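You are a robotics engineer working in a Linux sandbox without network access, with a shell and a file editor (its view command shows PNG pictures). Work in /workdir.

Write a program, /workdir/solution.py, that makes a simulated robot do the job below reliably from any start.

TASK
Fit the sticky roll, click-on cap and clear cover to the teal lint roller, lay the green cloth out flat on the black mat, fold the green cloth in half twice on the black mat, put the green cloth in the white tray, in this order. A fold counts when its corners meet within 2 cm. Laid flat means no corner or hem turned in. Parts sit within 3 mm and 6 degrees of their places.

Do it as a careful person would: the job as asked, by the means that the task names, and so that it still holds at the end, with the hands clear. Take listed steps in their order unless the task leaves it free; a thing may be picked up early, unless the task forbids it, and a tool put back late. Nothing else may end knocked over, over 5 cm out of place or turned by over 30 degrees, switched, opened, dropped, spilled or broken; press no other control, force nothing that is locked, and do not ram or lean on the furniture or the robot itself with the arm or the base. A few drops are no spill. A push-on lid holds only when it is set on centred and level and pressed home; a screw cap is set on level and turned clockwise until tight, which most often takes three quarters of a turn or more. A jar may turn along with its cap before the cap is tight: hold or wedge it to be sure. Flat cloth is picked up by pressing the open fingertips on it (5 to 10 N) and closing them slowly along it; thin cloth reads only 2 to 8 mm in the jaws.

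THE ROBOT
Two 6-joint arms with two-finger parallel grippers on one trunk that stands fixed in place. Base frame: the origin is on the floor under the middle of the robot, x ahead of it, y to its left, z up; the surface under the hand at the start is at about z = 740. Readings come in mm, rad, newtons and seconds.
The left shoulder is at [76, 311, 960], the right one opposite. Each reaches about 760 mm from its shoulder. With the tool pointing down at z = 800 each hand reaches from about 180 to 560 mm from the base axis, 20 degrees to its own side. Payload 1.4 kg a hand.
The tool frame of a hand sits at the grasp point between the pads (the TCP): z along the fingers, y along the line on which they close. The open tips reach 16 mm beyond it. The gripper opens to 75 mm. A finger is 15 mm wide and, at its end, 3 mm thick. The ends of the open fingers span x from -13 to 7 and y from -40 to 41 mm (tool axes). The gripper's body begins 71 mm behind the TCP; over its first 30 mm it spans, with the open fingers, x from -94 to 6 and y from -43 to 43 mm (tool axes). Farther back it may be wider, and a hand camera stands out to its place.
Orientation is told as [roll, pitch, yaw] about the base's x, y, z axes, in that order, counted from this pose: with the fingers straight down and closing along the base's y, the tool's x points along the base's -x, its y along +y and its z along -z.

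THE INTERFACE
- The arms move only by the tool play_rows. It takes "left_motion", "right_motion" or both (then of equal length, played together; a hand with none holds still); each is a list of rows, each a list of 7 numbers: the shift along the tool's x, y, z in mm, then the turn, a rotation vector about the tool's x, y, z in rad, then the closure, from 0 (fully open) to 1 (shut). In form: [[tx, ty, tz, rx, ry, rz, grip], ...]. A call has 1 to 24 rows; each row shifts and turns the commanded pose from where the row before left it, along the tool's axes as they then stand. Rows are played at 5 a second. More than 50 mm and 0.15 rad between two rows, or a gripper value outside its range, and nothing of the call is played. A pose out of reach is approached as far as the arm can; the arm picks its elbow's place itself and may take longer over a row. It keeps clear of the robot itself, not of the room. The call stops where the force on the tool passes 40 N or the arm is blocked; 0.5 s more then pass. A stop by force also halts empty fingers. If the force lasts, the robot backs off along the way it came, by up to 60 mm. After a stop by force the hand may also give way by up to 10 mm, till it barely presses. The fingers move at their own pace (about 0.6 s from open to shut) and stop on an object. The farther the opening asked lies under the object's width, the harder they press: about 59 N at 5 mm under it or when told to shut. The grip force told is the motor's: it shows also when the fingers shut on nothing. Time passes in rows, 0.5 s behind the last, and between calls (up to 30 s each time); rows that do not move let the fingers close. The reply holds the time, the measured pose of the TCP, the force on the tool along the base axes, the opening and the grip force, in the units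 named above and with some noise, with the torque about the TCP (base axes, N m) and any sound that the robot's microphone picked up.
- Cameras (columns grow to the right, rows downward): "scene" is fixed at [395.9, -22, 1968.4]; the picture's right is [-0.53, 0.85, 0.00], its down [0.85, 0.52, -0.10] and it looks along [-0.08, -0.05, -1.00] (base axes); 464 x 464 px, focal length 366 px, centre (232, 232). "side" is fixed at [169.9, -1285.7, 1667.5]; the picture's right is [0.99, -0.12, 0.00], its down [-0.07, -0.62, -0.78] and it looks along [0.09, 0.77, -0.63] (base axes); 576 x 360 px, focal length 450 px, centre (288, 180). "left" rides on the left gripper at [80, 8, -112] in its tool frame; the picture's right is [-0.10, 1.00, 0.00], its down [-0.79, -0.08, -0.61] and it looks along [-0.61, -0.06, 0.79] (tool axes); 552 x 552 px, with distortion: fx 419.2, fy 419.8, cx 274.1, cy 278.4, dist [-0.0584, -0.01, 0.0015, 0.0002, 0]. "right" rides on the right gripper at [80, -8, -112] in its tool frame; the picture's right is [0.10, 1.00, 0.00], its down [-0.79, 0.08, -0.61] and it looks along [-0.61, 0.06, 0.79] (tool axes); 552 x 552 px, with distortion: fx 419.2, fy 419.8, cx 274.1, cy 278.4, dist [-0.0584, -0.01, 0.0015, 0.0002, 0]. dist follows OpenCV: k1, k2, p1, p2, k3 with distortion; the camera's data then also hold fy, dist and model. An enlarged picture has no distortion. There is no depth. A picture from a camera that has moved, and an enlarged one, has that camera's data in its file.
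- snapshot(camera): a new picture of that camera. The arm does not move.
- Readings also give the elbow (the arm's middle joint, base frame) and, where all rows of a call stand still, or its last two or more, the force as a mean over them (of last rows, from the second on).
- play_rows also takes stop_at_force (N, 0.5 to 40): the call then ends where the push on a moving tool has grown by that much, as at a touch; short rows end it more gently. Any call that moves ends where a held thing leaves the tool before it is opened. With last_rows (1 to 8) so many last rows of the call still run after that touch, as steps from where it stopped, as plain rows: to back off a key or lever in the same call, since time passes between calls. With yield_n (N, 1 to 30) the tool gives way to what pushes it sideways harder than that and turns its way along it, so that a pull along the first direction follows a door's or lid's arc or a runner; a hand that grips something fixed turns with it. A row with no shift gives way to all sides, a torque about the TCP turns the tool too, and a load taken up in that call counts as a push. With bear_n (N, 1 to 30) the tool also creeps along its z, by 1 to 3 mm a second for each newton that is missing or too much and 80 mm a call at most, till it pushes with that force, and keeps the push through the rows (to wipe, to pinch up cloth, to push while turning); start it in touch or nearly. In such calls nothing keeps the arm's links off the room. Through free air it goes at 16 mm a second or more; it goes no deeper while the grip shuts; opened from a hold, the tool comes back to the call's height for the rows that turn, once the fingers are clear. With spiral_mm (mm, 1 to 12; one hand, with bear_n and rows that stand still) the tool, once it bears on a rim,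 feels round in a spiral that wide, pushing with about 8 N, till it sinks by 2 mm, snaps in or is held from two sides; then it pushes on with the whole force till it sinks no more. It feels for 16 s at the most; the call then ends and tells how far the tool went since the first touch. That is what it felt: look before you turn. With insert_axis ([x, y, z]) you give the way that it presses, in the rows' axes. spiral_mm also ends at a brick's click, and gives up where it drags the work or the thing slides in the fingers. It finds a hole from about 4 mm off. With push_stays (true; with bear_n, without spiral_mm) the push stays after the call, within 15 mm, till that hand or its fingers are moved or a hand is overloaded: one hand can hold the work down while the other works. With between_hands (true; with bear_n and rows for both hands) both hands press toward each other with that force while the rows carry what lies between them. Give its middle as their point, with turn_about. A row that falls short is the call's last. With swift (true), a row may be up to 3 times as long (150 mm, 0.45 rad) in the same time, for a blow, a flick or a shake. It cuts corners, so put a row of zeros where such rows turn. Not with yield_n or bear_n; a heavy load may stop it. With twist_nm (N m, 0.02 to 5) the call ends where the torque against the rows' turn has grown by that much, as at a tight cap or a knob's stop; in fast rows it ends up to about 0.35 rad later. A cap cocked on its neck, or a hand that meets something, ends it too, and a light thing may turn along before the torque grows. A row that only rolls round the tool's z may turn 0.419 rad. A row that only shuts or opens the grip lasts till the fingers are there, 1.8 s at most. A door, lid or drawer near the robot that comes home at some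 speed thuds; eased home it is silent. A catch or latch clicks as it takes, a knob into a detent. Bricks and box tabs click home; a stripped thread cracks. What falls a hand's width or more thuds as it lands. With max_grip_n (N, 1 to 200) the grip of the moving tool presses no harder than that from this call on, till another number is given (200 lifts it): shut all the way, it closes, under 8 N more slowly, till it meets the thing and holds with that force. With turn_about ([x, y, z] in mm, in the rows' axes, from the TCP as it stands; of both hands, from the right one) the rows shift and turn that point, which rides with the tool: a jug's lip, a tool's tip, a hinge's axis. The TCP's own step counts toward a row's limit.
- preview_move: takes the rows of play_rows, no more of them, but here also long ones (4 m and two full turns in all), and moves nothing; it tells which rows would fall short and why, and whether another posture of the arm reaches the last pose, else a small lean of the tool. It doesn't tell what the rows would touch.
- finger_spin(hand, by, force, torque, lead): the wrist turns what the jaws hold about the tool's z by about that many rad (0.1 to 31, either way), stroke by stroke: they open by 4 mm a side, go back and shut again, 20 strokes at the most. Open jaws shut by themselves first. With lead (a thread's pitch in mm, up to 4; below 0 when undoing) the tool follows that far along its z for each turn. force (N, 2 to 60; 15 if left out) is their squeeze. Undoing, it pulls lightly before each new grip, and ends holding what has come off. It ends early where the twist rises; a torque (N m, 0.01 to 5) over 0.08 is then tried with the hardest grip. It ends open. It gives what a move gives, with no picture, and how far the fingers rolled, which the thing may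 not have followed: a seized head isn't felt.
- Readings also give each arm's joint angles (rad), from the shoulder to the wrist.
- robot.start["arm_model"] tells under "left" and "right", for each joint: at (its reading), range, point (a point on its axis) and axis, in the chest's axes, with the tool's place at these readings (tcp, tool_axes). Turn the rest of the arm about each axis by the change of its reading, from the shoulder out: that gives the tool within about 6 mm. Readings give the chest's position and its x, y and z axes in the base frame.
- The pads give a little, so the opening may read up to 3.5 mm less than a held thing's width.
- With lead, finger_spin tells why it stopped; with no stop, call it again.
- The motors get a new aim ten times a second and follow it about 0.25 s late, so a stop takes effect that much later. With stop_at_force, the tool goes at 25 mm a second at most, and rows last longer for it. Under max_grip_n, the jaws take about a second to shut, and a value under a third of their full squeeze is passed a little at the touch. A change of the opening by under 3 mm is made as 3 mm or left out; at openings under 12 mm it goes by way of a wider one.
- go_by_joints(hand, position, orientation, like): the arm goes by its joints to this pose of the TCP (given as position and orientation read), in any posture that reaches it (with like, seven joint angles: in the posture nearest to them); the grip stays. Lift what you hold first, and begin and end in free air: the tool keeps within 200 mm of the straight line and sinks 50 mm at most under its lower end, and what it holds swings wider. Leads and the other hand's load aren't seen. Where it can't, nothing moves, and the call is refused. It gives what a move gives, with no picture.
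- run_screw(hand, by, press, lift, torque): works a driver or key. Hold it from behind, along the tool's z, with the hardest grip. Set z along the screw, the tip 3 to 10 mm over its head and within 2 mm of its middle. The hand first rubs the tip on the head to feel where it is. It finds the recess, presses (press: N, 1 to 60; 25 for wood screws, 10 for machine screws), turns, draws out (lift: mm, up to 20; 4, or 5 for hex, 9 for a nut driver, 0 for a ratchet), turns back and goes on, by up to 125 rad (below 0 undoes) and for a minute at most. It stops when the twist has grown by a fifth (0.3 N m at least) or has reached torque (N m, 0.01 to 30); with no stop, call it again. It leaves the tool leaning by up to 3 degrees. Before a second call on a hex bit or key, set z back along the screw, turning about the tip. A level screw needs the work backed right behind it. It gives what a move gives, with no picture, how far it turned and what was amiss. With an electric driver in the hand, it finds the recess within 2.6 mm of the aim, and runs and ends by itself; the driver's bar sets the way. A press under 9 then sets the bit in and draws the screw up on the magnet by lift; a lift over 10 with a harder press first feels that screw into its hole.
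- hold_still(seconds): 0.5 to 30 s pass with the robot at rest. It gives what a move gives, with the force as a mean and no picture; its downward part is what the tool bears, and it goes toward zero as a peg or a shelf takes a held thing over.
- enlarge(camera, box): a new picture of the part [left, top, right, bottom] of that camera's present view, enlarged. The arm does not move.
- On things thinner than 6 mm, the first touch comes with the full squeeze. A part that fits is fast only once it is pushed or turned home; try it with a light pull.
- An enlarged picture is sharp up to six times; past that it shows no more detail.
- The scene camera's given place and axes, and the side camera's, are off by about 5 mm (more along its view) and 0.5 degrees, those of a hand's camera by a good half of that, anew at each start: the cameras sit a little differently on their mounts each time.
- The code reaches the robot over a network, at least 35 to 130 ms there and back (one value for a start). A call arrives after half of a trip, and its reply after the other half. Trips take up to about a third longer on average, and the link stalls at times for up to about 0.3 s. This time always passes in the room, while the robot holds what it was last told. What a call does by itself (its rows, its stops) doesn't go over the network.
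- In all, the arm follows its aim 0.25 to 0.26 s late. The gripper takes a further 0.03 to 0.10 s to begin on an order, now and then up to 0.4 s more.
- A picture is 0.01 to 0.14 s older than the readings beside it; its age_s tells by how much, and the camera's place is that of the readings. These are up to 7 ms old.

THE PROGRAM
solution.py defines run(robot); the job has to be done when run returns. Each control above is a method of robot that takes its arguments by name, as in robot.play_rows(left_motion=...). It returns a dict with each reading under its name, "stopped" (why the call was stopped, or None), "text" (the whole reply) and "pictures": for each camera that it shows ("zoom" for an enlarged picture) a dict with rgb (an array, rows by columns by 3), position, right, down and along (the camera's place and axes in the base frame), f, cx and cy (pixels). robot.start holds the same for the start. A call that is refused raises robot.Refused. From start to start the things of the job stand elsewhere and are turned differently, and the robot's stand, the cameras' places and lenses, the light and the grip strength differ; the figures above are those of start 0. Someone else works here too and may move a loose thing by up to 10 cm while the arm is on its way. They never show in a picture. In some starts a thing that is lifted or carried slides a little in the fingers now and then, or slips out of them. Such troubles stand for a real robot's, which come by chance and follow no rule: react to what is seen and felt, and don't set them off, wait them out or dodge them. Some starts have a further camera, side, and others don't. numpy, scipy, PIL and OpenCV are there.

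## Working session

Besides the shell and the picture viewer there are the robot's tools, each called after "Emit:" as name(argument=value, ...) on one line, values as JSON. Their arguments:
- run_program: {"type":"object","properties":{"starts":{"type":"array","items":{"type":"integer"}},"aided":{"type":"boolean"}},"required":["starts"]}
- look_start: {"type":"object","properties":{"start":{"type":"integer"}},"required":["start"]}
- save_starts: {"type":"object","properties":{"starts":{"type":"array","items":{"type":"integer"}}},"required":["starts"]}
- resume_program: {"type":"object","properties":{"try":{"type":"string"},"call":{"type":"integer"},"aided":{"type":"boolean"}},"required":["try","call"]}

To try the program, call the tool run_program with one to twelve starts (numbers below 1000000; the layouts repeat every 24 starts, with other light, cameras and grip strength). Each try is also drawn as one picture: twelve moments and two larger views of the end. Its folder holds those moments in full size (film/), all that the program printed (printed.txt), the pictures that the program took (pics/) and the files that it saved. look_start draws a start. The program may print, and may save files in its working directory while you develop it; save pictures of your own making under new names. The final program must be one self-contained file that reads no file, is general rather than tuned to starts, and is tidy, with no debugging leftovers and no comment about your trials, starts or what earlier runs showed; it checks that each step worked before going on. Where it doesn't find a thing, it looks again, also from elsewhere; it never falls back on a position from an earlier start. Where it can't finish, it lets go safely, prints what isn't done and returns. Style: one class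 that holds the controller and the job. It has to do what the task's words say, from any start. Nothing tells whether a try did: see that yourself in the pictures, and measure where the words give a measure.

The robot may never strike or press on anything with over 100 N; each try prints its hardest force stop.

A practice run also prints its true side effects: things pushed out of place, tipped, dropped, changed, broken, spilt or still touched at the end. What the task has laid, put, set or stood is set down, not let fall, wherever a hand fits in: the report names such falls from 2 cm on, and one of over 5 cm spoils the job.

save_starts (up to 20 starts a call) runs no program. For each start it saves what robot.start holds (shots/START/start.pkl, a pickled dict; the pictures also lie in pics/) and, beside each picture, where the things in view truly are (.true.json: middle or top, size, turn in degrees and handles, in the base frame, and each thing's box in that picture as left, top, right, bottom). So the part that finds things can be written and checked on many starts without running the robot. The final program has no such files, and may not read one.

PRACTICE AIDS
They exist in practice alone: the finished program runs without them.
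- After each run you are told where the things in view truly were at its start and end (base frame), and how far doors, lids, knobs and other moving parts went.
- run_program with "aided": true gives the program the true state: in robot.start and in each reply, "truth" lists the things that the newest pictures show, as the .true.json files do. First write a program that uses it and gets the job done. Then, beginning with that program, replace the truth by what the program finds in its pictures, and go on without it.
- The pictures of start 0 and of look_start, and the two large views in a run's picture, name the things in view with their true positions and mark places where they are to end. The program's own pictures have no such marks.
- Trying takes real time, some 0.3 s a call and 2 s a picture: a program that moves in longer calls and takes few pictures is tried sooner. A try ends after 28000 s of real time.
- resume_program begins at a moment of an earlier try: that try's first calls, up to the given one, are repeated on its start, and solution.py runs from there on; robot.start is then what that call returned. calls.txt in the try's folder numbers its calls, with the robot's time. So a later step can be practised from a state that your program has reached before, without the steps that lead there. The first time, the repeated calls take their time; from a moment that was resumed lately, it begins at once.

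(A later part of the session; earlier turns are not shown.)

```bash
cd /workdir && cat src/c_ctrl.py
```

```text
class Job:
    """Drives the two arms, and does the job with them."""

    def __init__(self, robot):
        self.robot = robot
        self.reading = robot.start
        self.random = np.random.default_rng(0)
        self.lens = robot.start["pictures"]
        self.given_mount = {hand: np.linalg.inv(self.read_pose(hand)) @ camera_pose(self.lens[hand])
                            for hand in HANDS}
        self.joint_error = {hand: np.zeros(6) for hand in HANDS}
        self.base = {hand: np.eye(4) for hand in HANDS}
        self.camera_error = {camera: np.zeros(6) for camera in HANDS + ("scene",)}
        self.aim = {hand: self.read_joints(hand) for hand in HANDS}
        self.goal = dict(self.aim)
        self.heading = {hand: np.zeros(6) for hand in HANDS}
        self.grip = {hand: 0.0 for hand in HANDS}
        self.load = {hand: np.zeros((0, 4)) for hand in HANDS}
        self.cast = {camera: np.median(chroma(lens["rgb"]), axis=(0, 1)) for camera, lens in self.lens.items()}
        self.mat = None
        self.obstacles = {}
        self.places = {}
        self.fitted = []
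        self.held, self.hold = None, None

    # ------------------------------------------------------------ readings

    def read_pose(self, hand):
        rotation = Rotation.from_euler("xyz", self.reading[hand + "_orientation"]).as_matrix()
        return make_pose(self.reading[hand + "_position"], rotation @ TOOL_DOWN)

    def read_joints(self, hand):
        return inverse(hand, self.read_pose(hand))

    def link_joints(self, hand, read):
        """Joint angles behind the gears, which sag and trail the motors' last movement."""
        return read + sag(hand, read) - MOTOR_PLAY * np.tanh((self.aim[hand] - read) / deg(0.1))

    def true_joints(self, hand):
        return self.link_joints(hand, self.read_joints(hand)) + self.joint_error[hand]

    def pose_at(self, hand, joints):
        return self.base[hand] @ forward(hand, joints)

    def joints_for(self, hand, poses):
        return inverse(hand, np.linalg.inv(self.base[hand]) @ poses)

    def pose(self, hand):
        return self.pose_at(hand, self.true_joints(hand))

    def goal_pose(self, hand):
        return self.pose_at(hand, self.goal[hand])

    def width(self, hand):
        return self.reading[hand + "_gripper_width"]

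    def force(self, hand):
        return np.array(self.reading.get(hand + "_mean force", self.reading[hand + "_force"]))

    # ------------------------------------------------------------ motion

    def play(self, aims, grips=None, **options):
        """Send the motors through the given joint aims. Returns why the robot stopped, or None."""
        paths = {hand: np.vstack([self.aim[hand], path]) for hand, path in aims.items()}
        sizes = [self.row_sizes(hand, path, 47.0, 0.14) for hand, path in paths.items()]
        cuts = np.ceil(np.max(sizes, axis=0) + 1e-6).astype(int)
        times = np.concatenate([[0.0]] + [i + np.arange(1, n + 1) / n for i, n in enumerate(cuts)])
        rows = {}
        for hand, path in paths.items():
            closure = np.append(self.grip[hand], np.broadcast_to((grips or {}).get(hand, self.grip[hand]), len(cuts)))
            paths[hand] = np.column_stack([np.interp(times, np.arange(len(path)), column)
                                           for column in np.column_stack([path, closure]).T])
            poses = forward(hand, paths[hand][:, :6])
            steps = np.linalg.inv(poses[:-1]) @ poses[1:]
            rows[hand] = np.column_stack([steps[:, :3, 3], Rotation.from_matrix(steps[:, :3, :3]).as_rotvec(),
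                                          paths[hand][1:, 6]])
        for chunk in np.array_split(np.arange(len(times) - 1), (len(times) + 22) // 24):
            motions = {hand + "_motion": rows[hand][chunk].tolist() for hand in rows}
            self.reading = self.robot.play_rows(**motions, **options)
            for hand, path in paths.items():
                self.aim[hand], self.grip[hand] = path[chunk[-1] + 1, :6], float(path[chunk[-1] + 1, 6])
            stopped = self.reading["stopped"] or ("out of reach" in self.reading["text"] and "out of reach")
            if stopped:
                for hand in paths:
                    self.take_up(hand)
                return stopped
        return None

    @staticmethod
    def row_sizes(hand, path, shift, rotation):
        """The size of each step of a joint path, in units of the given shift or rotation."""
        poses = forward(hand, path)
        steps = np.linalg.inv(poses[:-1]) @ poses[1:]
        return np.maximum(np.linalg.norm(steps[:, :3, 3], axis=1) / shift,
                          Rotation.from_matrix(steps[:, :3, :3]).magnitude() / rotation)

    def take_up(self, hand):
        """Aim the motors where the arm stands, so that the aim is known again."""
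        aim = self.read_joints(hand)
        try:
            self.reading = self.robot.go_by_joints(hand=hand, position=list(self.reading[hand + "_position"]),
                                                   orientation=list(self.reading[hand + "_orientation"]))
        except self.robot.Refused:
            pass
        self.aim[hand], self.heading[hand] = aim, np.zeros(6)
        self.goal[hand] = self.true_joints(hand)

    def motor_aims(self, hand, path, push=None):
        """Aims that take the soft joints through true angles, pushing with a force at the TCP."""
        aims = path - self.joint_error[hand] - sag(hand, path)
        for aim, step in zip(aims, np.diff(np.vstack([self.goal[hand], path]), axis=0)):
            self.heading[hand] = np.clip(self.heading[hand] + step / deg(0.15), -1, 1)
            aim += (FRICTION_LAG + MOTOR_PLAY) * self.heading[hand]
        self.goal[hand] = path[-1]
        if push is not None:
            aims += np.sum(jacobian(hand, path) * np.asarray(push)[..., None, :], axis=-1) / STIFFNESS
        return aims

    def follow(self, paths, speed=220.0, grips=None, **options):
        """Move along joint paths with equally many points, easing in and out."""
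        paths = {hand: np.vstack([self.goal[hand], path]) for hand, path in paths.items()}
        sizes = [self.row_sizes(hand, path, 0.2 * speed, min(0.13, speed / 900)) for hand, path in paths.items()]
        way = np.append(0.0, np.cumsum(np.max(sizes, axis=0) + 1e-6))
        count = int(np.ceil(way[-1])) + 2
        pace = np.minimum(np.minimum(np.arange(1, count + 1) / 2, np.arange(count, 0, -1) / 3), 1.0)
        stations = np.cumsum(pace) / pace.sum() * way[-1]
        aims = {}
        for hand, path in paths.items():
            aims[hand] = self.motor_aims(hand, np.column_stack([np.interp(stations, way, c) for c in path.T]))
        return self.play(aims, grips, **options)

    def line_path(self, hand, poses, start=None, count=12):
        """Joint angles along straight lines through the given poses."""
        corners = [self.goal_pose(hand) if start is None else start] + list(poses)
        fractions = np.linspace(0, 1, count + 1)[1:]
        return self.joints_for(hand, np.concatenate([blend(a, b, fractions) for a, b in zip(corners, corners[1:])]))

    def glide(self, hand, *poses, speed=120.0, **options):
        """Move one hand along straight lines."""
        path = self.line_path(hand, poses)
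        if self.joint_room(path).min() < -0.06:
            raise Trouble("a place is out of reach")
        return self.follow({hand: path}, speed, **options)

    def step(self, hand, pose):
        """Move one hand a short way, in a single row."""
        return self.play({hand: self.motor_aims(hand, self.joints_for(hand, pose[None]))})

    def push_down(self, hand, forces):
        """Push down where the hand stands, with one force after the other."""
        path = np.tile(self.goal[hand], (len(forces), 1))
        return self.play({hand: self.motor_aims(hand, path, -np.outer(forces, UP))})

    def settle(self, hand, pose, tolerance):
        """Make up for what friction leaves the hand short of a pose."""
        for _ in range(3):
            miss = pose[:3, 3] - self.pose(hand)[:3, 3]
            if not tolerance < np.linalg.norm(miss) < 8.0:
                return
            self.step(hand, shifted(self.goal_pose(hand), 0.8 * miss))

    def set_grip(self, hand, width, rows=3, **options):
        closures = np.linspace(self.grip[hand], 1.0 - width / OPENING, rows + 1)[1:]
        return self.play({hand: [self.aim[hand]] * rows}, {hand: closures}, **options)

    # ------------------------------------------------------------ planning

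    @staticmethod
    def joint_room(joints):
        return np.minimum(joints - JOINT_LOW, JOINT_HIGH - joints).min(axis=-1)

    def spheres(self, hand, joints, width=None, load=None):
        width = self.width(hand) if width is None else width
        load = self.load[hand] if load is None else load
        centres, radii = arm_spheres(hand, joints, np.vstack([hand_spheres(width), load]))
        return transform(self.base[hand], centres), radii

    def clearance(self, hand, joints, ignore=(), width=None, load=None, other=None):
        """The least distance of arm, gripper and load from the room, for each set of joint angles."""
        centres, radii = self.spheres(hand, joints, width, load)
        x, y, z = np.moveaxis(centres, -1, 0)
        gaps = [np.maximum(np.maximum(x - 165.0, z - 895.0), np.abs(y) - 440.0), np.hypot(x + 90.0, y) - 70.0]
        gaps.append(z - TABLE + 30.0 * (radii < 10.0) * ("table" in ignore))
        if self.mat is not None:
            beyond_mat = self.mat[0] + MAT_SIZE[0] / 2 + 25.0 + 0.6 * (z - TABLE) - x
            gaps.append(np.maximum(0.85 * beyond_mat, np.abs(y - self.mat[1]) - MAT_SIZE[1] / 2 + 20.0))
            gaps += [self.mat[0] + TABLE_HIGH[0] + 40.0 - x, self.mat[1] + TABLE_HIGH[1] + 40.0 - y]
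        for name, columns in self.obstacles.items():
            for column_x, column_y, radius, top in () if name in ignore else columns:
                aside, above = np.hypot(x - column_x, y - column_y) - radius, z - top
                gaps.append(np.where((aside > 0) & (above > 0), np.hypot(aside, above), np.maximum(aside, above)))
        least = (np.min(gaps, axis=0) - radii).min(axis=-1)
        if "arm" in ignore:
            return least
        partner = HANDS[1 - HANDS.index(hand)]
        others, other_radii = self.spheres(partner, self.goal[partner] if other is None else other)
        squares = (np.sum(centres ** 2, axis=-1)[..., None] + np.sum(others ** 2, axis=-1)[..., None, :]
                   - 2 * centres @ np.swapaxes(others, -1, -2))
        apart = np.sqrt(np.maximum(squares, 0)) - radii[:, None] - other_radii
        return np.minimum(least, apart.min(axis=(-1, -2)))

    def route(self, hand, goal, margin, ignore):
        """A short joint path to the goal that keeps clear of everything."""
        def between(a, b):
            return np.linspace(a, b, int(np.abs((b - a) * [6, 6, 5, 3, 2, 2]).max() * 6) + 3)

        start = self.goal[hand]
        ends = self.clearance(hand, np.array([start, goal]), ignore)

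        def clear(a, b):
            path = between(a, b)
            near = [gap - 3.0 + 60.0 * np.abs(path - end).max(axis=1) for gap, end in zip(ends, (start, goal))]
            return np.all(self.clearance(hand, path, ignore) >= np.minimum(margin, np.min(near, axis=0)))

        def length(corners):
            return np.linalg.norm(np.diff(corners, axis=0) * [3, 3, 2, 1, 1, 0.7], axis=1).sum()

        def lifted(joints):
            pose = forward(hand, joints)
            rises = inverse(hand, shifted(pose, np.outer([0, 50, 110, 180], UP)))
            drawn = joints + np.outer([0.2, 0.4, 0.6], [0, -1, 0, 0.4, 0, 0])
            jogs = joints + self.random.normal(size=(25, 6)) * [0.25, 0.35, 0.3, 0.4, 0.3, 0.5]
            stops = np.vstack([rises, drawn, jogs])
            return [joints] + [stop for stop in stops[1:] if self.joint_room(stop) > 0 and clear(joints, stop)]

        if clear(start, goal):
            return between(start, goal)
        for _ in range(4):
            ways = sorted(([start, a, b, goal] for b in lifted(goal) for a in lifted(start)[:12]), key=length)
            for corners in ways[:150]:
                if clear(corners[1], corners[2]):
                    return np.vstack([between(a, b) for a, b in zip(corners, corners[1:])])
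        raise Trouble("no clear way for the %s arm" % hand)

    def travel(self, hand, pose, margin=25.0, ignore=(), speed=220.0):
        """Take a hand to a pose through free air."""
        stopped = self.follow({hand: self.route(hand, self.joints_for(hand, pose), margin, ignore)}, speed)
        if stopped:
            raise Trouble("the %s arm was stopped on its way: %s" % (hand, stopped))

    @staticmethod
    def park_pose(hand):
        yaw = SIDE[hand] * deg(80)
        return tool_pose(arm_base(hand) + turn(2, yaw) @ [270.0, 0.0, 75.0], yaw, deg(25))

    def park(self, *hands):
        """Take the arms out of the scene camera's view of the table."""
        for hand in hands or HANDS:
            if np.abs(self.goal[hand] - self.joints_for(hand, self.park_pose(hand))).max() > 0.1:
                self.travel(hand, self.park_pose(hand))

    # ------------------------------------------------------------ cameras

    def placed(self, view):
        """The view with its camera's true pose, as far as the errors of arm and mount are known."""
        camera = view["camera"]
        correction = small_pose(self.camera_error[camera])
        if camera == "scene":
            return dict(view, pose=view["given"] @ correction)
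        tool = self.pose_at(camera, view["joints"] + self.joint_error[camera])
        mount = self.given_mount[camera] @ correction
        return dict(view, tool=tool, mount=mount, pose=tool @ mount)

    def plain_view(self, camera):
        """The geometry of a camera's whole picture, without taking one."""
        lens = self.lens[camera]
        view = dict(camera=camera, rgb=lens["rgb"], f=lens["f"], centre=np.array([lens["cx"], lens["cy"]]),
                    given=camera_pose(lens), cast=self.cast[camera])
        if camera in HANDS:
            view["joints"] = self.link_joints(camera, self.read_joints(camera))
        return self.placed(view)

    def look(self, camera, points=None):
        """A new picture without distortion, enlarged to the given points if there are any."""
        view = self.plain_view(camera)
        size = view["rgb"].shape[0]
        corner, side = np.zeros(2), size
        if points is not None:
            pixels = np.clip(project(view, points), 0, size)
            side = np.clip(np.ptp(pixels, axis=0).max(), size / 6, size)
            corner = np.clip((pixels.min(axis=0) + pixels.max(axis=0) - side) / 2, 0, size - side)
        box = [int(value) for value in np.append(corner, corner + side)]
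        picture = self.robot.enlarge(camera=camera, box=box)["pictures"]["zoom"]
        view.update(rgb=picture["rgb"], f=picture["f"], centre=np.array([picture["cx"], picture["cy"]]))
        if camera in HANDS:
            read = inverse(camera, camera_pose(picture) @ np.linalg.inv(self.given_mount[camera]))
            view["joints"] = self.link_joints(camera, read)
        view = self.placed(view)
        view["mask"] = self.covered(view)
        return view

    def covered(self, view):
        """The pixels in which the robot may hide the table."""
        mask = np.zeros(view["rgb"].shape[:2], np.uint8)
        for hand in HANDS:
            if hand == view["camera"]:
                mask |= gripper_mask(view, self.width(hand))
                continue
            centres, radii = self.spheres(hand, self.true_joints(hand), load=np.zeros((0, 4)))
            depths = (centres - view["pose"][:3, 3]) @ view["pose"][:3, 2]
            for pixel, radius, depth in zip(project(view, centres), radii, depths):
                if depth > 60.0:
                    cv2.circle(mask, tuple(pixel.astype(int).tolist()), int(view["f"] * (radius + 8) / depth), 1, -1)
        return mask

    # ------------------------------------------------------------ calibration

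    def find_mat(self, view):
        """Place and turn (x, y, yaw) of the large dark rectangle on the table, or None."""
        low, step = np.array([150.0, -750.0]), 3.0
        grey = cv2.GaussianBlur(plan_image(view, low, (950, 750), TABLE, step).max(axis=2), (5, 5), 0)
        best = None
        for level in np.percentile(grey[grey > 0], np.arange(10, 55, 5)):
            dark = cv2.morphologyEx(((grey > 0) & (grey < level)).astype(np.uint8), cv2.MORPH_OPEN, np.ones((9, 9)))
            for patch in blobs(dark, 0.6 * MAT_SIZE.prod() / step ** 2):
                corners = cv2.boxPoints(cv2.minAreaRect(np.argwhere(patch).astype(np.float32))) * step + low
                sides = sorted(np.diff(corners[:3], axis=0), key=np.linalg.norm)
                misfit = np.abs(np.linalg.norm(sides, axis=1) - MAT_SIZE).sum()
                if misfit < 60.0 and (best is None or misfit < best[0]):
                    best = misfit, np.append(corners.mean(axis=0), np.arctan(sides[0][1] / (sides[0][0] + 1e-9)))
        return None if best is None else best[1]

    def calibration_poses(self, hand, count):
        """Widely differing postures in which the hand's camera sees a corner of the mat."""
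        view = self.plain_view(hand)
        mask, outline = gripper_mask(view, OPENING), mat_outline(self.mat)[0]
        tries = 2500
        targets = outline[40 * self.random.integers(4, size=tries)] + self.random.normal(size=(tries, 3)) * [50, 50, 0]
        turned = tool_pose(np.zeros(3), *deg(self.random.uniform([-110, -25, -22], [110, 45, 22], (tries, 3))).T)
        cameras = turned @ view["mount"]
        sight = unit(cameras[:, :3, 2] - 0.2 * cameras[:, :3, 1])
        poses = shifted(turned, targets - sight * self.random.uniform(200, 480, (tries, 1)) - cameras[:, :3, 3])
        joints = inverse(hand, poses)
        outside = np.linalg.norm(poses[:, :2, 3] - arm_base(hand)[:2], axis=1) > 170.0
        joints = joints[(self.joint_room(joints) > 0.12) & (sight[:, 2] < -0.45) & outside]
        joints = joints[self.clearance(hand, joints) > 55.0]
        seen = [in_sight(mask, project(view, outline, pose @ view["mount"]), 30).reshape(4, -1).sum(axis=1)
                for pose in forward(hand, joints)]
        joints = joints[np.sort(seen, axis=1)[:, -2] >= 7]
        chosen, scale = [joints[0]], [1.5, 1.5, 1.5, 1.0, 1.5, 0.6]
        while len(chosen) < count:
            apart = np.linalg.norm((joints[:, None] - np.array(chosen)) * scale, axis=-1).min(axis=1)
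            chosen.append(joints[apart.argmax()])
        tour = [self.goal[hand]]
        while chosen:
            tour.append(chosen.pop(int(np.linalg.norm(np.array(chosen) - tour[-1], axis=1).argmin())))
        return forward(hand, np.array(tour[1:]))

    def fit_calibration(self, views):
        """Fit the errors of arms and cameras, and the mat's place, to the edges of mat and fingers.

        Returns for each view the share of its edge points that fit.
        """
        arm_spread = np.concatenate([deg([0.8, 0.4, 0.4, 3, 3, 4]), [8, 3, 3], deg([0.3, 0.4, 0.01]),
                                     [2.5, 2.5, 2.5], deg([0.3, 0.3, 0.3])])
        arm_usual = np.zeros(18)
        arm_usual[[8, 10]] = -2.5, deg(-0.9)
        spread = np.concatenate([arm_spread, arm_spread, [4, 4, 8], deg([0.4, 0.4, 0.4]), [30, 30, 0.05]])
        usual = np.concatenate([arm_usual, arm_usual, np.zeros(6), self.mat])
        own = [[i for i, view in enumerate(views) if view["camera"] == hand] for hand in HANDS]
        greys = [brightness(view) for view in views]
        finger_greys = [np.mean([greys[i] for i in indices], axis=0) for indices in own]
        greys = [np.where(view["mask"] > 0, np.nan, grey) for view, grey in zip(views, greys)]
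        fingers = finger_outline(OPENING)

        def adopt(scaled):
            values = usual + scaled * spread
            for hand, errors in zip(HANDS, values[:36].reshape(2, 3, 6)):
                self.joint_error[hand], self.camera_error[hand] = errors[0], errors[2]
                self.base[hand] = base_error(hand, errors[1])
            self.camera_error["scene"], self.mat = values[36:42], values[42:]
            placed, outline = [self.placed(view) for view in views], mat_outline(self.mat)
            mounted = [dict(placed[indices[0]], pose=placed[indices[0]]["mount"]) for indices in own]
            return [(view, outline) for view in placed] + [(view, fingers) for view in mounted]

        def misfits(scaled):
            return [np.sum((project(view, outline[0][found]) - places[found]) * normals[found], axis=1)
                    for (view, outline), (places, normals, found) in zip(adopt(scaled), edges)]

        scaled = np.zeros(len(spread))
        for reach, noise in ((70, 12.0), (30, 5.0), (12, 2.0), (6, 1.5)):
            edges = []
            for index, ((view, outline), grey) in enumerate(zip(adopt(scaled), greys + finger_greys)):
                pixels, normals = outward_normals(view, *outline)
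                limits = (reach, 0.25) if index < len(views) else (min(reach, 14), 0.15, 0.8)
                places, found = rising_edges(grey, pixels, normals, *limits)
                edges.append((places, normals, found))
            scaled = robust_fit(lambda x: np.concatenate(misfits(x)) / noise, scaled)
        shares = [np.mean(np.abs(misfit) < 2.5) if len(misfit) > 8 else 0.0 for misfit in misfits(scaled)]
        self.goal = {hand: self.true_joints(hand) for hand in HANDS}
        return shares

    def calibrate(self):
        """Learn where hands and cameras truly are, from pictures of the mat's edges."""
        views = [self.look("scene", mat_outline(self.mat)[0] * [1.05, 1.05, 1])]
        for _ in range(3):
            for hand in HANDS:
                for pose in self.calibration_poses(hand, 12):
                    self.travel(hand, pose, margin=45.0)
                    views.append(self.look(hand))
                self.park(hand)
            if np.median(self.fit_calibration(views)) > 0.75:
                return views
        raise Trouble("the cameras could not be calibrated")
```

```bash
cd /workdir && cat src/b_parts.py
```

```text
# ---------------------------------------------------------------- round parts

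# Profiles from foot to top as (radius, height, whether the ring there shows as an edge).
PROFILES = {
    "roller": np.array([(0, 0, 0), (34, 0, 0), (34, 6, 1), (14, 14, 0), (11, 30, 0), (13, 62, 0), (27.5, 66, 0),
                        (27.5, 73, 1), (26.5, 74, 0), (17, 74, 0), (17, 171, 1), (14, 174, 1), (8, 174, 0),
                        (8, 182.3, 1), (6.8, 183.5, 0), (0, 183.5, 0)]),
    "roll": np.array([(0, 0, 0), (24, 0, 1), (24, 100, 1), (18, 100, 1), (0, 100, 0)], float),
    "cap": np.array([(0, 0, 0), (21, 0, 1), (21, 11.5, 0), (19.5, 13, 0), (0, 13, 0)]),
    "cover": np.array([(0, 0, 0), (27.5, 0, 1), (27.5, 5.5, 1), (27.5, 118.4, 1), (25.9, 120, 1), (0, 120, 0)])}
# Where each part is held: its width and the height there, and the point of the tool that goes to its axis.
GRIPS = {"roller": (34.0, 150.0, (-3, 0, 0)), "roll": (48.0, 70.0, (-3, 0, 0)),
         "cap": (42.0, 8.0, (-1, 0, 12)), "cover": (55.0, 88.0, (-3, 0, 0))}
SEATS = {"roll": 74.0, "cap": 175.0, "cover": 74.0}  # height of each part's foot on the roller


def part_height(name):
    return PROFILES[name][-1, 1]


def part_radius(name):
    return PROFILES[name][:, 0].max()


def standing(place, height=0.0, yaw=0.0):
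    """The pose of an upright part whose foot is so high over a place."""
    return make_pose(place + height * UP, turn(2, yaw))


def on_table(points):
    return np.insert(np.asarray(points, float)[..., :2], 2, TABLE, axis=-1)


def around(place, radius, low, high):
    """The corners of an upright box about a place, between two heights over the table."""
    return np.array([[place[0] + x, place[1] + y, TABLE + z]
                     for x in (-radius, radius) for y in (-radius, radius) for z in (low, high)])


def part_spheres(name):
    """Small spheres (x, y, z, radius) that line a part's surface."""
    radii, heights, _ = PROFILES[name].T
    levels = np.linspace(6.5, heights[-1] - 6.5, int(heights[-1] / 25) + 1)
    angles = np.linspace(0, 2 * np.pi, 8, endpoint=False)
    return np.array([[radius * np.cos(angle), radius * np.sin(angle), z, 6.5]
                     for z, radius in zip(levels, np.interp(levels, heights, radii) - 5.0) for angle in angles])


def nominal_holds(name):
    """Ways to hold an upright part, as poses of the tool in the part's frame."""
    _, height, pad = GRIPS[name]
    poses = tool_pose([0.0, 0.0, height], 0.0, deg(np.arange(10, 71, 5)))
    return shifted(poses, -poses[:, :3, :3] @ pad)


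def body_outline(profile, eye):
    """Points and tangents of the edges of a round body that face an eye, in the body's frame."""
    radii, heights, shows = profile.T
    widening, rise = np.diff(radii), np.diff(heights)
    distance, facing = np.hypot(eye[0], eye[1]), np.arctan2(eye[1], eye[0])
    points, tangents = [], []
    for i in range(1, len(profile) - 1):
        angles = np.linspace(-np.pi, np.pi, int(2.5 * radii[i]), endpoint=False)
        below, above = (rise[k] * (distance * np.cos(angles) - radii[i]) > widening[k] * (eye[2] - heights[i])
                        for k in (i - 1, i))
        angles = angles[(below != above) | (below & (shows[i] > 0))] + facing
        flat = np.column_stack([np.cos(angles), np.sin(angles), 0 * angles])
        points.append(radii[i] * flat + heights[i] * UP)
        tangents.append(np.cross(UP, flat))
        if rise[i] > 5.0 and widening[i] == 0 and distance > radii[i]:
            levels = np.arange(heights[i] + 1.5, heights[i + 1], 2.5)
            for angle in facing + np.arccos(radii[i] / distance) * np.array([-1, 1]):
                points.append(radii[i] * np.array([np.cos(angle), np.sin(angle), 0]) + np.outer(levels, UP))
                tangents.append(np.tile(UP, (len(levels), 1)))
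    return np.vstack(points), np.vstack(tangents)


def hidden(points, eye, name, pose):
    """Which points a part hides from an eye."""
    lengths = np.arange(3.0, 220.0, 3.0)[:, None, None]
    probes = transform(np.linalg.inv(pose), points + lengths * unit(eye - points))
    radii = np.interp(probes[..., 2], PROFILES[name][:, 1], PROFILES[name][:, 0], left=0, right=0)
    return np.any(np.hypot(probes[..., 0], probes[..., 1]) < radii - 0.3, axis=0)


def seen_outline(view, group, pose, blockers=()):
    """The visible edges of parts stacked as [(name, height)], in the frame of the group."""
    eye = transform(np.linalg.inv(pose), [view["pose"][:3, 3]])[0]
    solids = [(name, make_pose(height * UP, np.eye(3))) for name, height in group]
    outlines = [body_outline(PROFILES[name], eye - height * UP) for name, height in group]
    points = np.vstack([outline[0] + height * UP for outline, (_, height) in zip(outlines, group)])
    tangents = np.vstack([outline[1] for outline in outlines])
    seen = in_sight(view["mask"], project(view, transform(pose, points)), 8)
    for name, place in solids + [(name, np.linalg.inv(pose) @ place) for name, place in blockers]:
        if name != "cover":
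            seen &= ~hidden(points, eye, name, place)
    return points[seen], tangents[seen]


def edge_normals(view, pose, points, tangents):
    return outward_normals(view, transform(pose, points), tangents @ pose[:3, :3].T, np.zeros(3))


def lookup(image, pixels):
    pixels = (pixels - 0.5).astype(np.float32)
    return cv2.remap(image, pixels[..., 0], pixels[..., 1], cv2.INTER_LINEAR, borderMode=cv2.BORDER_REPLICATE)


def edge_field(image, blur):
    """For each pixel how clearly an edge runs through it, as cosine and sine of twice its direction."""
    smooth = np.log(cv2.GaussianBlur(image.astype(np.float32), (0, 0), 1.3) + 12.0)
    down, across = np.gradient(smooth, axis=(0, 1))
    strength = np.sum(across ** 2 + down ** 2, axis=2, keepdims=True) + 0.012 ** 2
    field = np.dstack([np.sum(across ** 2 - down ** 2, axis=2), np.sum(2 * across * down, axis=2)]) / strength
    return cv2.GaussianBlur(field, (0, 0), blur)


def best_match(view, outline, pose, candidates, blur):
    """Of several poses near a given one, that whose outline follows the picture's edges best."""
    points, tangents = (part[::max(1, len(part) // 120)] for part in outline)
    x, y = edge_normals(view, pose, points, tangents)[1].T
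    field = lookup(edge_field(view["rgb"], blur), project(view, transform(candidates, points)))
    return candidates[np.sum(field * np.column_stack([x * x - y * y, 2 * x * y]), axis=(1, 2)).argmax()]


def nearest_edges(image, pixels, normals, reach):
    """The clear change of colour that is nearest to each pixel along its normal, and whether there is one."""
    steps = np.arange(-reach - 1.5, reach + 1.75, 0.5)
    sideways = normals[:, None, ::-1] * [1, -1]
    profile = np.mean([lookup(image, pixels[:, None] + steps[:, None] * normals[:, None] + offset * sideways)
                       for offset in (-2, 0, 2)], axis=0)
    slope = np.linalg.norm(profile[:, 4:] - profile[:, :-4], axis=2) / (profile.mean(axis=(1, 2))[:, None] + 20.0)
    before, top, after = slope[:, :-2], slope[:, 1:-1], slope[:, 2:]
    worth = np.where((top >= before) & (top > after), top / (top + 0.15) * np.exp(-(steps[3:-3] / reach) ** 2), 0.0)
    at = np.arange(len(pixels)), worth.argmax(axis=1)
    fine = (before[at] - after[at]) / (2 * np.minimum(before[at] - 2 * top[at] + after[at], -1e-9))
    return pixels + (steps[3:-3][at[1]] + 0.5 * fine)[:, None] * normals, (worth[at] > 0) & (top[at] > 0.03)


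def fit_body(view, group, pose, spread, search=(), pivot=0.0, blockers=()):
    """The pose of stacked parts that fits the picture's edges, and the share of their outline that is found.

    `spread` tells how far the given pose may be off in each shift and turn about a point of the axis,
    and how far the body may be squeezed along its y; `search` lists (index into these, values) to try first.
    """
    lift = make_pose(pivot * UP, np.eye(3))
    outline = seen_outline(view, group, pose, blockers)
    if len(outline[0]) < 25:
        return pose, 0.0
    scale = view["f"] / np.linalg.norm(transform(pose, outline[0]).mean(axis=0) - view["pose"][:3, 3])
    if search:
        grids = np.meshgrid(*[values for _, values in search])
        changes = np.zeros((grids[0].size, 6))
        changes[:, [index for index, _ in search]] = np.column_stack([grid.ravel() for grid in grids])
        candidates = pose @ lift @ small_pose(changes) @ np.linalg.inv(lift)
        pose = best_match(view, outline, pose, candidates, max(1.0, 0.5 * scale))
    image, start, scaled = cv2.GaussianBlur(view["rgb"].astype(np.float32), (0, 0), 0.8), pose @ lift, np.zeros(7)

    def moved(values):
        squeeze = np.diag(1.0 + values[6] * spread[6] * np.array([1, -1, 0, 0]))
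        return start @ small_pose((values * spread)[:6]) @ squeeze @ np.linalg.inv(lift)

    def misfits(values):
        return np.sum((project(view, transform(moved(values), points)) - places) * normals, axis=1) * found

    for reach in (2.0, 1.2, 0.8):
        points, tangents = seen_outline(view, group, moved(scaled), blockers)
        if len(points) < 25:
            return pose, 0.0
        pixels, normals = edge_normals(view, moved(scaled), points, tangents)
        places, found = nearest_edges(image, pixels, normals, max(3, round(reach * scale)))
        noise, weight = max(1.0, 0.6 * reach * scale), np.sqrt(min(1.0, 60 / len(points)))
        scaled = robust_fit(lambda values: weight * misfits(values) / noise, scaled, rounds=2, soft=0.6 * weight)
    return moved(np.append(scaled[:6], 0.0)), np.mean(found & (np.abs(misfits(scaled)) < max(0.8, 0.4 * scale)))




# ---------------------------------------------------------------- finding things

# Colours as the logarithms of red and of blue over green, with how far each may be off.
TINTS = {"roller": (-0.75, 0.03, 0.35), "roll": (0.2, -0.2, 0.22), "cap": (0.64, -0.74, 0.3),
         "cover": (-0.05, 0.01, 0.05), "cloth": (-0.5, -0.65, 0.4)}
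LANDMARKS = {"roller": (34.0, 6.0), "roll": (24.0, 100.0), "cap": (21.0, 12.0), "cover": (27.5, 119.0)}  # rings


def chroma(image):
    logs = np.log(cv2.GaussianBlur(image.astype(np.float32), (0, 0), 1.0) + 6.0)
    return logs[..., [0, 2]] - logs[..., 1:2]


def tinted(image, cast, name):
    """Which pixels have the colour of a thing."""
    return np.linalg.norm(chroma(image) - cast - TINTS[name][:2], axis=2) < TINTS[name][2]


def spot_standing(view, name, low, high, count=4):
    """The likeliest places of an upright part: rings of its size and colour."""
    (radius, height), step = LANDMARKS[name], 1.5
    plan = plan_image(view, low, high, TABLE + height, step)
    rows, columns = np.mgrid[-26:27, -26:27] * step
    distance, twice = np.hypot(rows, columns), 2 * np.arctan2(rows, columns)
    ring, disc = np.exp(-((distance - radius) / step) ** 2), 1.0 * (distance < radius)
    field = edge_field(plan, 0.8)
    score = sum(cv2.filter2D(field[..., i], -1, ring * wave(twice) / ring.sum()) for i, wave in enumerate((np.cos, np.sin)))
    colour = cv2.filter2D(tinted(plan, view["cast"], name).astype(np.float32), -1, disc / disc.sum())
    score = np.maximum(score, 0) * np.minimum(colour, 0.4)
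    peaks = np.argwhere((score == ndimage.maximum_filter(score, 15)) & (score > 0.04))
    return on_table(low + step * peaks[np.argsort(-score[tuple(peaks.T)])])[:count]
```

```bash
cd /workdir && cat src/d_roller.py
```

```text
    # ------------------------------------------------------------ finding the parts

    def group(self, name):
        """A part with whatever is fitted to it, as [(name, height)]."""
        return [(name, 0.0)] + [(part, SEATS[part]) for part in self.fitted if name == "roller"]

    def note(self, name, place):
        """Remember where a part stands, and keep clear of it."""
        self.places[name] = place
        self.obstacles[name] = [(place[0], place[1], radius, TABLE + foot + top) for part, foot in self.group(name)
                                for (radius, top, _), above in zip(PROFILES[part], PROFILES[part][1:])
                                if above[0] < radius]

    def forget(self, name):
        self.places.pop(name, None)
        self.obstacles.pop(name, None)

    def measure(self, view, name, place, reach, bare=False):
        """The place of an upright part near a given one, and the share of its outline that is seen there.

        Of a `bare` roller only its own edges count, as the parts on it have some play.
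        """
        group = self.group(name)[:1 if bare else None]
        blockers = [(part, standing(spot, height)) for other, spot in dict(self.places, **{name: place}).items()
                    for part, height in self.group(other) if (part, height) not in group]
        if self.held:
            blockers.append((self.held, self.held_pose()))
        spread = np.array([5, 5, 0.7 if view["camera"] == "scene" else 2.5, 0.004, 0.004, 0, 0])
        steps, top = np.arange(-reach, reach + 1.0, 1.5), 0.9 * part_height(name)
        pose, share = fit_body(view, group, standing(on_table(place)), spread, [(0, steps), (1, steps)], top, blockers)
        return pose[:3, 3] + top * (pose[:3, 2] - UP), share

    def find(self, view, name, low, high):
        """Look for an upright part in a region of the table, and note it if it is there."""
        for spot in spot_standing(view, name, low, high):
            place, share = self.measure(view, name, spot, 6.0)
            if 0.3 < share < 0.65:
                closer = self.look(view["camera"], around(place, 50.0, 0.0, part_height(name)))
                place, share = self.measure(closer, name, place, 3.0)
            if share > 0.5:
                self.note(name, place)
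                return True
        return False

    def watch(self, hand, target):
        """Take a hand to where its camera sees a point from above; returns whether there is such a place."""
        mount = self.given_mount[hand]
        yaws, tilts, distances = np.meshgrid(deg(np.arange(-40, 41, 20)), deg([-15, 0, 15, 30]), [330, 400, 470])
        turned = tool_pose(np.zeros(3), bearing(hand, target) + yaws.ravel(), tilts.ravel())
        cameras = turned @ mount
        sight = unit(cameras[:, :3, 2] - 0.3 * cameras[:, :3, 1])
        poses = shifted(turned, target - sight * distances.reshape(-1, 1) - cameras[:, :3, 3])
        joints = self.joints_for(hand, poses)
        usable = (self.joint_room(joints) > 0.08) & (self.clearance(hand, joints) > 30.0) & (poses[:, 2, 3] > TABLE + 215)
        if usable.any():
            self.travel(hand, poses[np.where(usable, np.abs(yaws + tilts).ravel(), np.inf).argmin()])
        return usable.any()

    def survey(self):
        """Find the parts that stand on the table, and the cloth. Returns the names of missing parts."""
        self.park()
        missing = [name for name in PROFILES if name not in self.fitted and name != self.held]
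        middle, low, high = self.mat[:2], self.mat[:2] + TABLE_LOW, self.mat[:2] + TABLE_HIGH
        for index, offset in enumerate(([90, 480], [0, 0], [90, -330])):
            if missing or index == 0:
                view = self.look("scene", around(middle + offset, 310.0, 0.0, 100.0))
                if index == 0:
                    self.note_cloth(view)
                missing = [name for name in missing if not self.find(view, name, low, high)]
        guesses = [self.places[name][:2] for name in missing if name in self.places]
        for target in guesses + [middle + offset for offset in ([150, 350], [100, 560], [-60, 700], [50, 100])]:
            if missing and self.watch("left", np.append(target, TABLE + 40.0)):
                view = self.look("left")
                missing = [name for name in missing if not self.find(view, name, target - 220.0, target + 220.0)]
        for name in missing:
            self.forget(name)
        return missing

    # ------------------------------------------------------------ handling the parts

    def held_pose(self):
        return self.pose("left") @ np.linalg.inv(self.hold)

    @staticmethod
    def jaw_width(name):
        return min(OPENING, GRIPS[name][0] + 26.0)

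    def ways(self, name, place, holds, stages=((0.0, 0.0), (30.0, 0.0)), ignore=()):
        """For each hold the best yaw, and its merit, to take a part through stages (height, twist) over a place.

        The hand comes to and leaves the first stage along its fingers. A merit of zero is no way.
        """
        swings = deg(np.arange(-75, 76, 15))
        yaws = bearing("left", place) + swings
        poses = [standing(place, height, yaws + twist)[:, None] @ holds for height, twist in stages]
        joints = self.joints_for("left", np.array(poses + [backed(poses[0], way) for way in (30.0, 60.0, 90.0)]))
        room = self.joint_room(joints).min(axis=0)
        gap = self.clearance("left", joints, (name, "table", "arm") + ignore, self.jaw_width(name), np.zeros((0, 4)))
        gap = gap.min(axis=0)
        merit = np.minimum(gap, 20.0) / 20.0 + np.minimum(room, 0.25) / 0.25 + 1.0 - np.abs(swings)[:, None] / 2.0
        merit *= (gap > 6.0) & (room > 0.04)
        return yaws[merit.argmax(axis=0)], merit.max(axis=0)

    def take(self, name, hold, yaw):
        """Pick up an upright part."""
        self.set_grip("left", self.jaw_width(name), rows=2, max_grip_n=200)
        place = self.places[name]
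        self.travel("left", backed(standing(place, 0.0, yaw) @ hold, 90.0), margin=20.0)
        place, share = self.measure(self.look("left", around(place, 60.0, 0.0, part_height(name))), name, place, 12.0)
        if share < 0.4:
            raise Trouble("the %s is no longer where it was" % name)
        grasp = standing(place, 0.0, yaw) @ hold
        if self.glide("left", backed(grasp, 45.0), grasp, speed=90.0):
            raise Trouble("the hand met something on its way to the %s" % name)
        self.settle("left", grasp, 1.5 if name == "cap" else 3.0)
        self.set_grip("left", 0.0, rows=1, max_grip_n=GENTLE_GRIP)
        self.set_grip("left", 0.0, rows=2)
        if abs(self.width("left") + 1.0 - GRIPS[name][0]) > 4.0:
            raise Trouble("the fingers missed the %s" % name)
        tool = self.pose("left")
        ahead = unit(np.cross(tool[:3, 1], UP))
        away = tool[:3, 3] - place
        self.adopt_hold(name, tool_pose([away @ ahead, 0.0, away[2]], 0.0, np.arctan2(tool[:3, 2] @ ahead, -tool[2, 2])))
        self.forget(name)
        self.glide("left", shifted(self.goal_pose("left"), 30.0 * UP), speed=90.0)
        self.check_held()

    def adopt_hold(self, name, hold):
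        self.held, self.hold = name, hold
        spheres = part_spheres(name)
        self.load["left"] = np.column_stack([transform(np.linalg.inv(hold), spheres[:, :3]), spheres[:, 3]])

    def check_held(self):
        if self.width("left") < 5.0:
            name, self.held, self.load["left"] = self.held, None, np.zeros((0, 4))
            raise Trouble("the %s slipped out of the fingers" % name)

    def inspect_held(self, view):
        """See how the part sits in the fingers."""
        self.check_held()
        name, guess = self.held, view["tool"] @ np.linalg.inv(self.hold)
        spread = np.array([1.2, 0.5, 1.2, 0.008, 0.03 if name == "cap" else 0.012, 0.0, 0.012 * (name in ("roll", "cover"))])
        slides = [(0, np.arange(-9, 10, 1.5)), (2, np.arange(-24, 7, 1.5)), (4, deg(np.arange(-16, 17, 2)))]
        (pose, share), (slid, slid_share) = (fit_body(dict(view, mask=0 * view["mask"]), [(name, 0.0)], guess, spread, search,
                                                      self.hold[2, 3]) for search in ((), slides))
        if max(share, slid_share) > 0.35:
            self.adopt_hold(name, np.linalg.inv(slid if slid_share > share + 0.12 else pose) @ view["tool"])
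        return share, slid_share

    def let_go(self):
        """Open the fingers and draw them back from the part."""
        width = self.jaw_width(self.held) if self.held else OPENING
        self.set_grip("left", self.width("left") + 4.0, rows=2, max_grip_n=200)
        self.set_grip("left", width, rows=2)
        self.held, self.load["left"] = None, np.zeros((0, 4))
        self.glide("left", backed(self.goal_pose("left"), 80.0), speed=100.0)

    def set_down(self, spots):
        """Stand the held part at the first of these places that the hand can reach."""
        name = self.held
        for spot in spots:
            (yaw,), (merit,) = self.ways(name, spot, self.hold[None])
            if merit > 0:
                self.travel("left", standing(spot, 30.0, yaw) @ self.hold, margin=20.0)
                self.inspect_held(self.look("left"))
                self.glide("left", *[standing(spot, height, yaw) @ self.hold for height in (15.0, -3.0)], speed=50.0)
                self.check_held()
                self.note(name, on_table(self.held_pose()[:3, 3]))
                self.let_go()
                return
        raise Trouble("there is no room to set the %s down" % name)

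    def spots(self, name):
        """Free places for a part, best first: well off the mat for the roller, on the mat for the others."""
        grid = np.mgrid[-180:300:20, -100:790:20].reshape(2, -1).T
        places = on_table(self.mat[:2] + grid)
        merit = self.spot_merit(name, places)
        return places[np.argsort(-merit)[:min(40, np.sum(merit > 0))]]

    def spot_merit(self, name, places):
        columns = np.array([column for other, columns in self.obstacles.items() if other != name for column in columns])
        gap = np.min(np.linalg.norm(places[:, None, :2] - columns[:, :2], axis=2) - columns[:, 2], axis=1)
        reach = np.linalg.norm((places - arm_base("left"))[:, :2], axis=1)
        off_mat = places[:, 1] - self.mat[1] - MAT_SIZE[1] / 2
        scene = self.plain_view("scene")
        seen = in_sight(np.zeros(scene["rgb"].shape[:2]), project(scene, places + 190.0 * UP))
        merit = 300.0 + np.minimum(gap, 140.0) - np.abs(reach - 435.0) + 25.0 * seen - 0.05 * np.abs(off_mat)
        return merit * (gap > 65.0) * (np.abs(reach - 440.0) < 80.0) * (off_mat > 220.0 if name == "roller" else off_mat < 0.0)

    def move(self, name, depth=0):
        """Carry a part to a free place, or else one that is in its way."""
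        holds, place = nominal_holds(name), self.places[name]
        others = [other for other in self.places if other != name and len(self.group(other)) == 1]
        for ignore in [(), ("cloth",)] + [("cloth", other) for other in others] + [("cloth", *others)]:
            yaws, merits = self.ways(name, place, holds, ignore=ignore)
            if merits.max() > 0 and len(ignore) < 2:
                best = np.argmax((merits - 0.05 * np.abs(np.arange(len(holds)) - 3)) * (merits > 0))
                self.take(name, holds[best], yaws[best])
                return self.set_down(self.spots(name))
            if merits.max() > 0 and depth < 2:
                return self.move(min(ignore[1:], key=lambda other: np.linalg.norm(self.places[other] - place)), depth + 1)
        raise Trouble("the %s is out of reach" % name)

    # ------------------------------------------------------------ the lint roller

    @staticmethod
    def descent(name):
        """Heights and twists by which a part goes on: fine steps down to its entry, then long ones."""
        heights = np.arange(206.0, max(SEATS[name], 161.0), -3.5)
        rest = heights[-1] - SEATS[name]
        heights = np.append(heights, np.linspace(heights[-1], SEATS[name] - 1.5, int(rest / 22) + 2)[1:])
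        return list(zip(heights, deg(2.0) * (np.arange(len(heights)) - 8)))

    def sight(self, yaw):
        """Hold the part where the roller's top shows beside or under it, and measure both in one picture."""
        place, small = self.places["roller"], self.held == "cap"
        offsets = [[-10.0, 0.0, 235.0]] if small else [[-45.0, side, 206.0] for side in (70.0, -70.0)]
        poses = np.array([standing(place + turn(2, yaw) @ offset, 0.0, yaw) @ self.hold for offset in offsets])
        joints = self.joints_for("left", poses)
        merits = np.minimum(self.clearance("left", joints), 30.0) / 300.0 + self.joint_room(joints)
        self.travel("left", poses[merits.argmax()], margin=20.0)
        view = self.look("left", np.vstack([around(place, 30.0, 50.0, 190.0),
                                            around(self.held_pose()[:3, 3], 30.0, 200.0, 240.0 + part_height(self.held))]))
        self.inspect_held(view)
        place, share = self.measure(view, "roller", place, 12.0, bare=small)
        if share < 0.4:
            raise Trouble("the roller is no longer where it was")
        self.note("roller", place)

    def lower_on(self, yaw):
        """Twist the held part down onto the roller; returns whether it got to its seat.

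        The twist keeps every joint moving one way, so that friction leaves a steady error to steer against.
        """
        stages = [standing(self.places["roller"], height, yaw + twist) for height, twist in self.descent(self.held)]
        self.glide("left", shifted(stages[0], 6.0 * UP) @ self.hold, speed=100.0)
        bias = np.zeros(3)
        for stage in stages:
            stopped = self.step("left", shifted(stage @ self.hold, bias))
            self.check_held()
            miss = self.held_pose()[:3, 3] - stage[:3, 3]
            if stopped or miss[2] > 6.0:
                self.glide("left", stages[0] @ self.hold, speed=60.0)
                return False
            bias[:2] -= 0.6 * np.clip(miss[:2], -2.5, 2.5)
        return True

    def press_home(self, forces):
        """Push the held part down, harder each time, till it is heard to snap."""
        self.set_grip("left", 0.0, rows=2, max_grip_n=FIRM_GRIP)
        self.goal["left"], pushing, snapped = self.true_joints("left"), 0.0, False
        for force in forces:
            stopped = self.push_down("left", np.linspace(pushing, force, 3)[1:])
            pushing, snapped = 0.0 if stopped else force, "heard" in self.reading["text"]
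            if stopped or snapped:
                break
        self.push_down("left", np.linspace(pushing, 0.0, 4)[1:])
        return snapped

    def height_on_roller(self, name):
        """How far above its seat the hand's camera sees a part on the roller, or None if it isn't there."""
        view = self.look("left", around(self.places["roller"], 45.0, 0.0, 230.0))
        under = self.group("roller")
        self.fitted.append(name)
        place = self.measure(view, "roller", self.places["roller"], 6.0)[0]
        self.fitted.pop()
        pose, share = fit_body(view, [(name, 0.0)], standing(place, SEATS[name]), np.array([0.7, 0.7, 3, 0.01, 0.01, 0, 0]),
                               [(2, np.arange(-2.0, 112.0))], blockers=[(part, standing(place, height)) for part, height in under])
        return pose[2, 3] - place[2] - SEATS[name] if share > 0.4 else None

    def fit(self, name):
        """Take a part and fit it to the roller, or first bring it to where that can be done."""
        holds, stages = nominal_holds(name)[:9], self.descent(name)
        yaws, merits = self.ways(name, self.places["roller"], holds, [stages[-1], stages[0]], ("roller",))
        pick_yaws, pick_merits = self.ways(name, self.places[name], holds)
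        total = (merits + pick_merits - 0.08 * np.abs(np.arange(len(holds)) - 3)) * (merits * pick_merits > 0)
        if merits.max() == 0:
            raise Trouble("the roller is out of reach")
        if total.max() == 0:
            return self.move(name)
        best = total.argmax()
        self.take(name, holds[best], pick_yaws[best])
        for _ in range(4):
            self.sight(yaws[best])
            (yaw,), (merit,) = self.ways(name, self.places["roller"], self.hold[None], [stages[-1], stages[0]], ("roller",))
            if merit == 0:
                raise Trouble("the %s has turned too far in the fingers" % name)
            if self.lower_on(yaw):
                break
        else:
            raise Trouble("the %s would not go on" % name)
        snapped = self.press_home([9.0, 14.0, 19.0, 24.0] if name == "cap" else [5.0])
        self.let_go()
        rise = self.height_on_roller(name)
        if rise is None or rise > 2.5:
            raise Trouble("the %s is not on its seat" % name)
        self.fitted.append(name)
        self.note("roller", self.places["roller"])

    def withdraw(self):
        """After trouble, draw the left hand back from whatever it is at."""
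        if self.held and self.width("left") > 5.0:
            return
        self.held = None
        self.load["left"] = np.zeros((0, 4))
        if self.clearance("left", self.goal["left"]) < 10.0:
            self.let_go()

    def assemble(self):
        """Fit roll, cap and cover to the roller, in this order."""
        for _ in range(16):
            todo = [name for name in SEATS if name not in self.fitted]
            if not todo:
                return
            try:
                missing = self.survey()
                if self.held:
                    self.set_down(self.spots(self.held))
                elif missing:
                    raise Trouble("the %s is not to be seen" % missing[0])
                elif not self.fitted and self.spot_merit("roller", self.places["roller"][None])[0] == 0:
                    self.move("roller")
                else:
                    self.fit(todo[0])
            except Trouble as trouble:
                print("Trouble:", trouble)
                self.withdraw()
        raise Trouble("the lint roller could not be put together")

    def note_cloth(self, view):
        """Keep clear of the cloth, which may be heaped up toward its middle."""
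        low, step = self.mat[:2] + TABLE_LOW, 5.0
        plan = plan_image(view, low, self.mat[:2] + TABLE_HIGH, TABLE + 10.0, step)
        patches = blobs(tinted(plan, view["cast"], "cloth"), 100)
        if patches:
            inward = step * ndimage.distance_transform_edt(np.any(patches, axis=0))[::5, ::5]
            self.obstacles["cloth"] = [(*(low + 5 * step * index), 15.0, TABLE + min(20.0 + 1.2 * inward[tuple(index)], 70.0))
                                       for index in np.argwhere(inward > 0)]

    def prepare(self):
        """Find the mat and calibrate arms and cameras."""
        self.obstacles = {"unseen": [(550.0, 0.0, 900.0, TABLE + 195.0)]}
        for hand in HANDS:
            self.take_up(hand)
        self.park()
        self.mat = self.find_mat(self.look("scene"))
        if self.mat is None:
            raise Trouble("the mat is not to be seen")
        if not self.survey():
            del self.obstacles["unseen"]
        self.calibrate()
        self.obstacles.pop("unseen", None)
```

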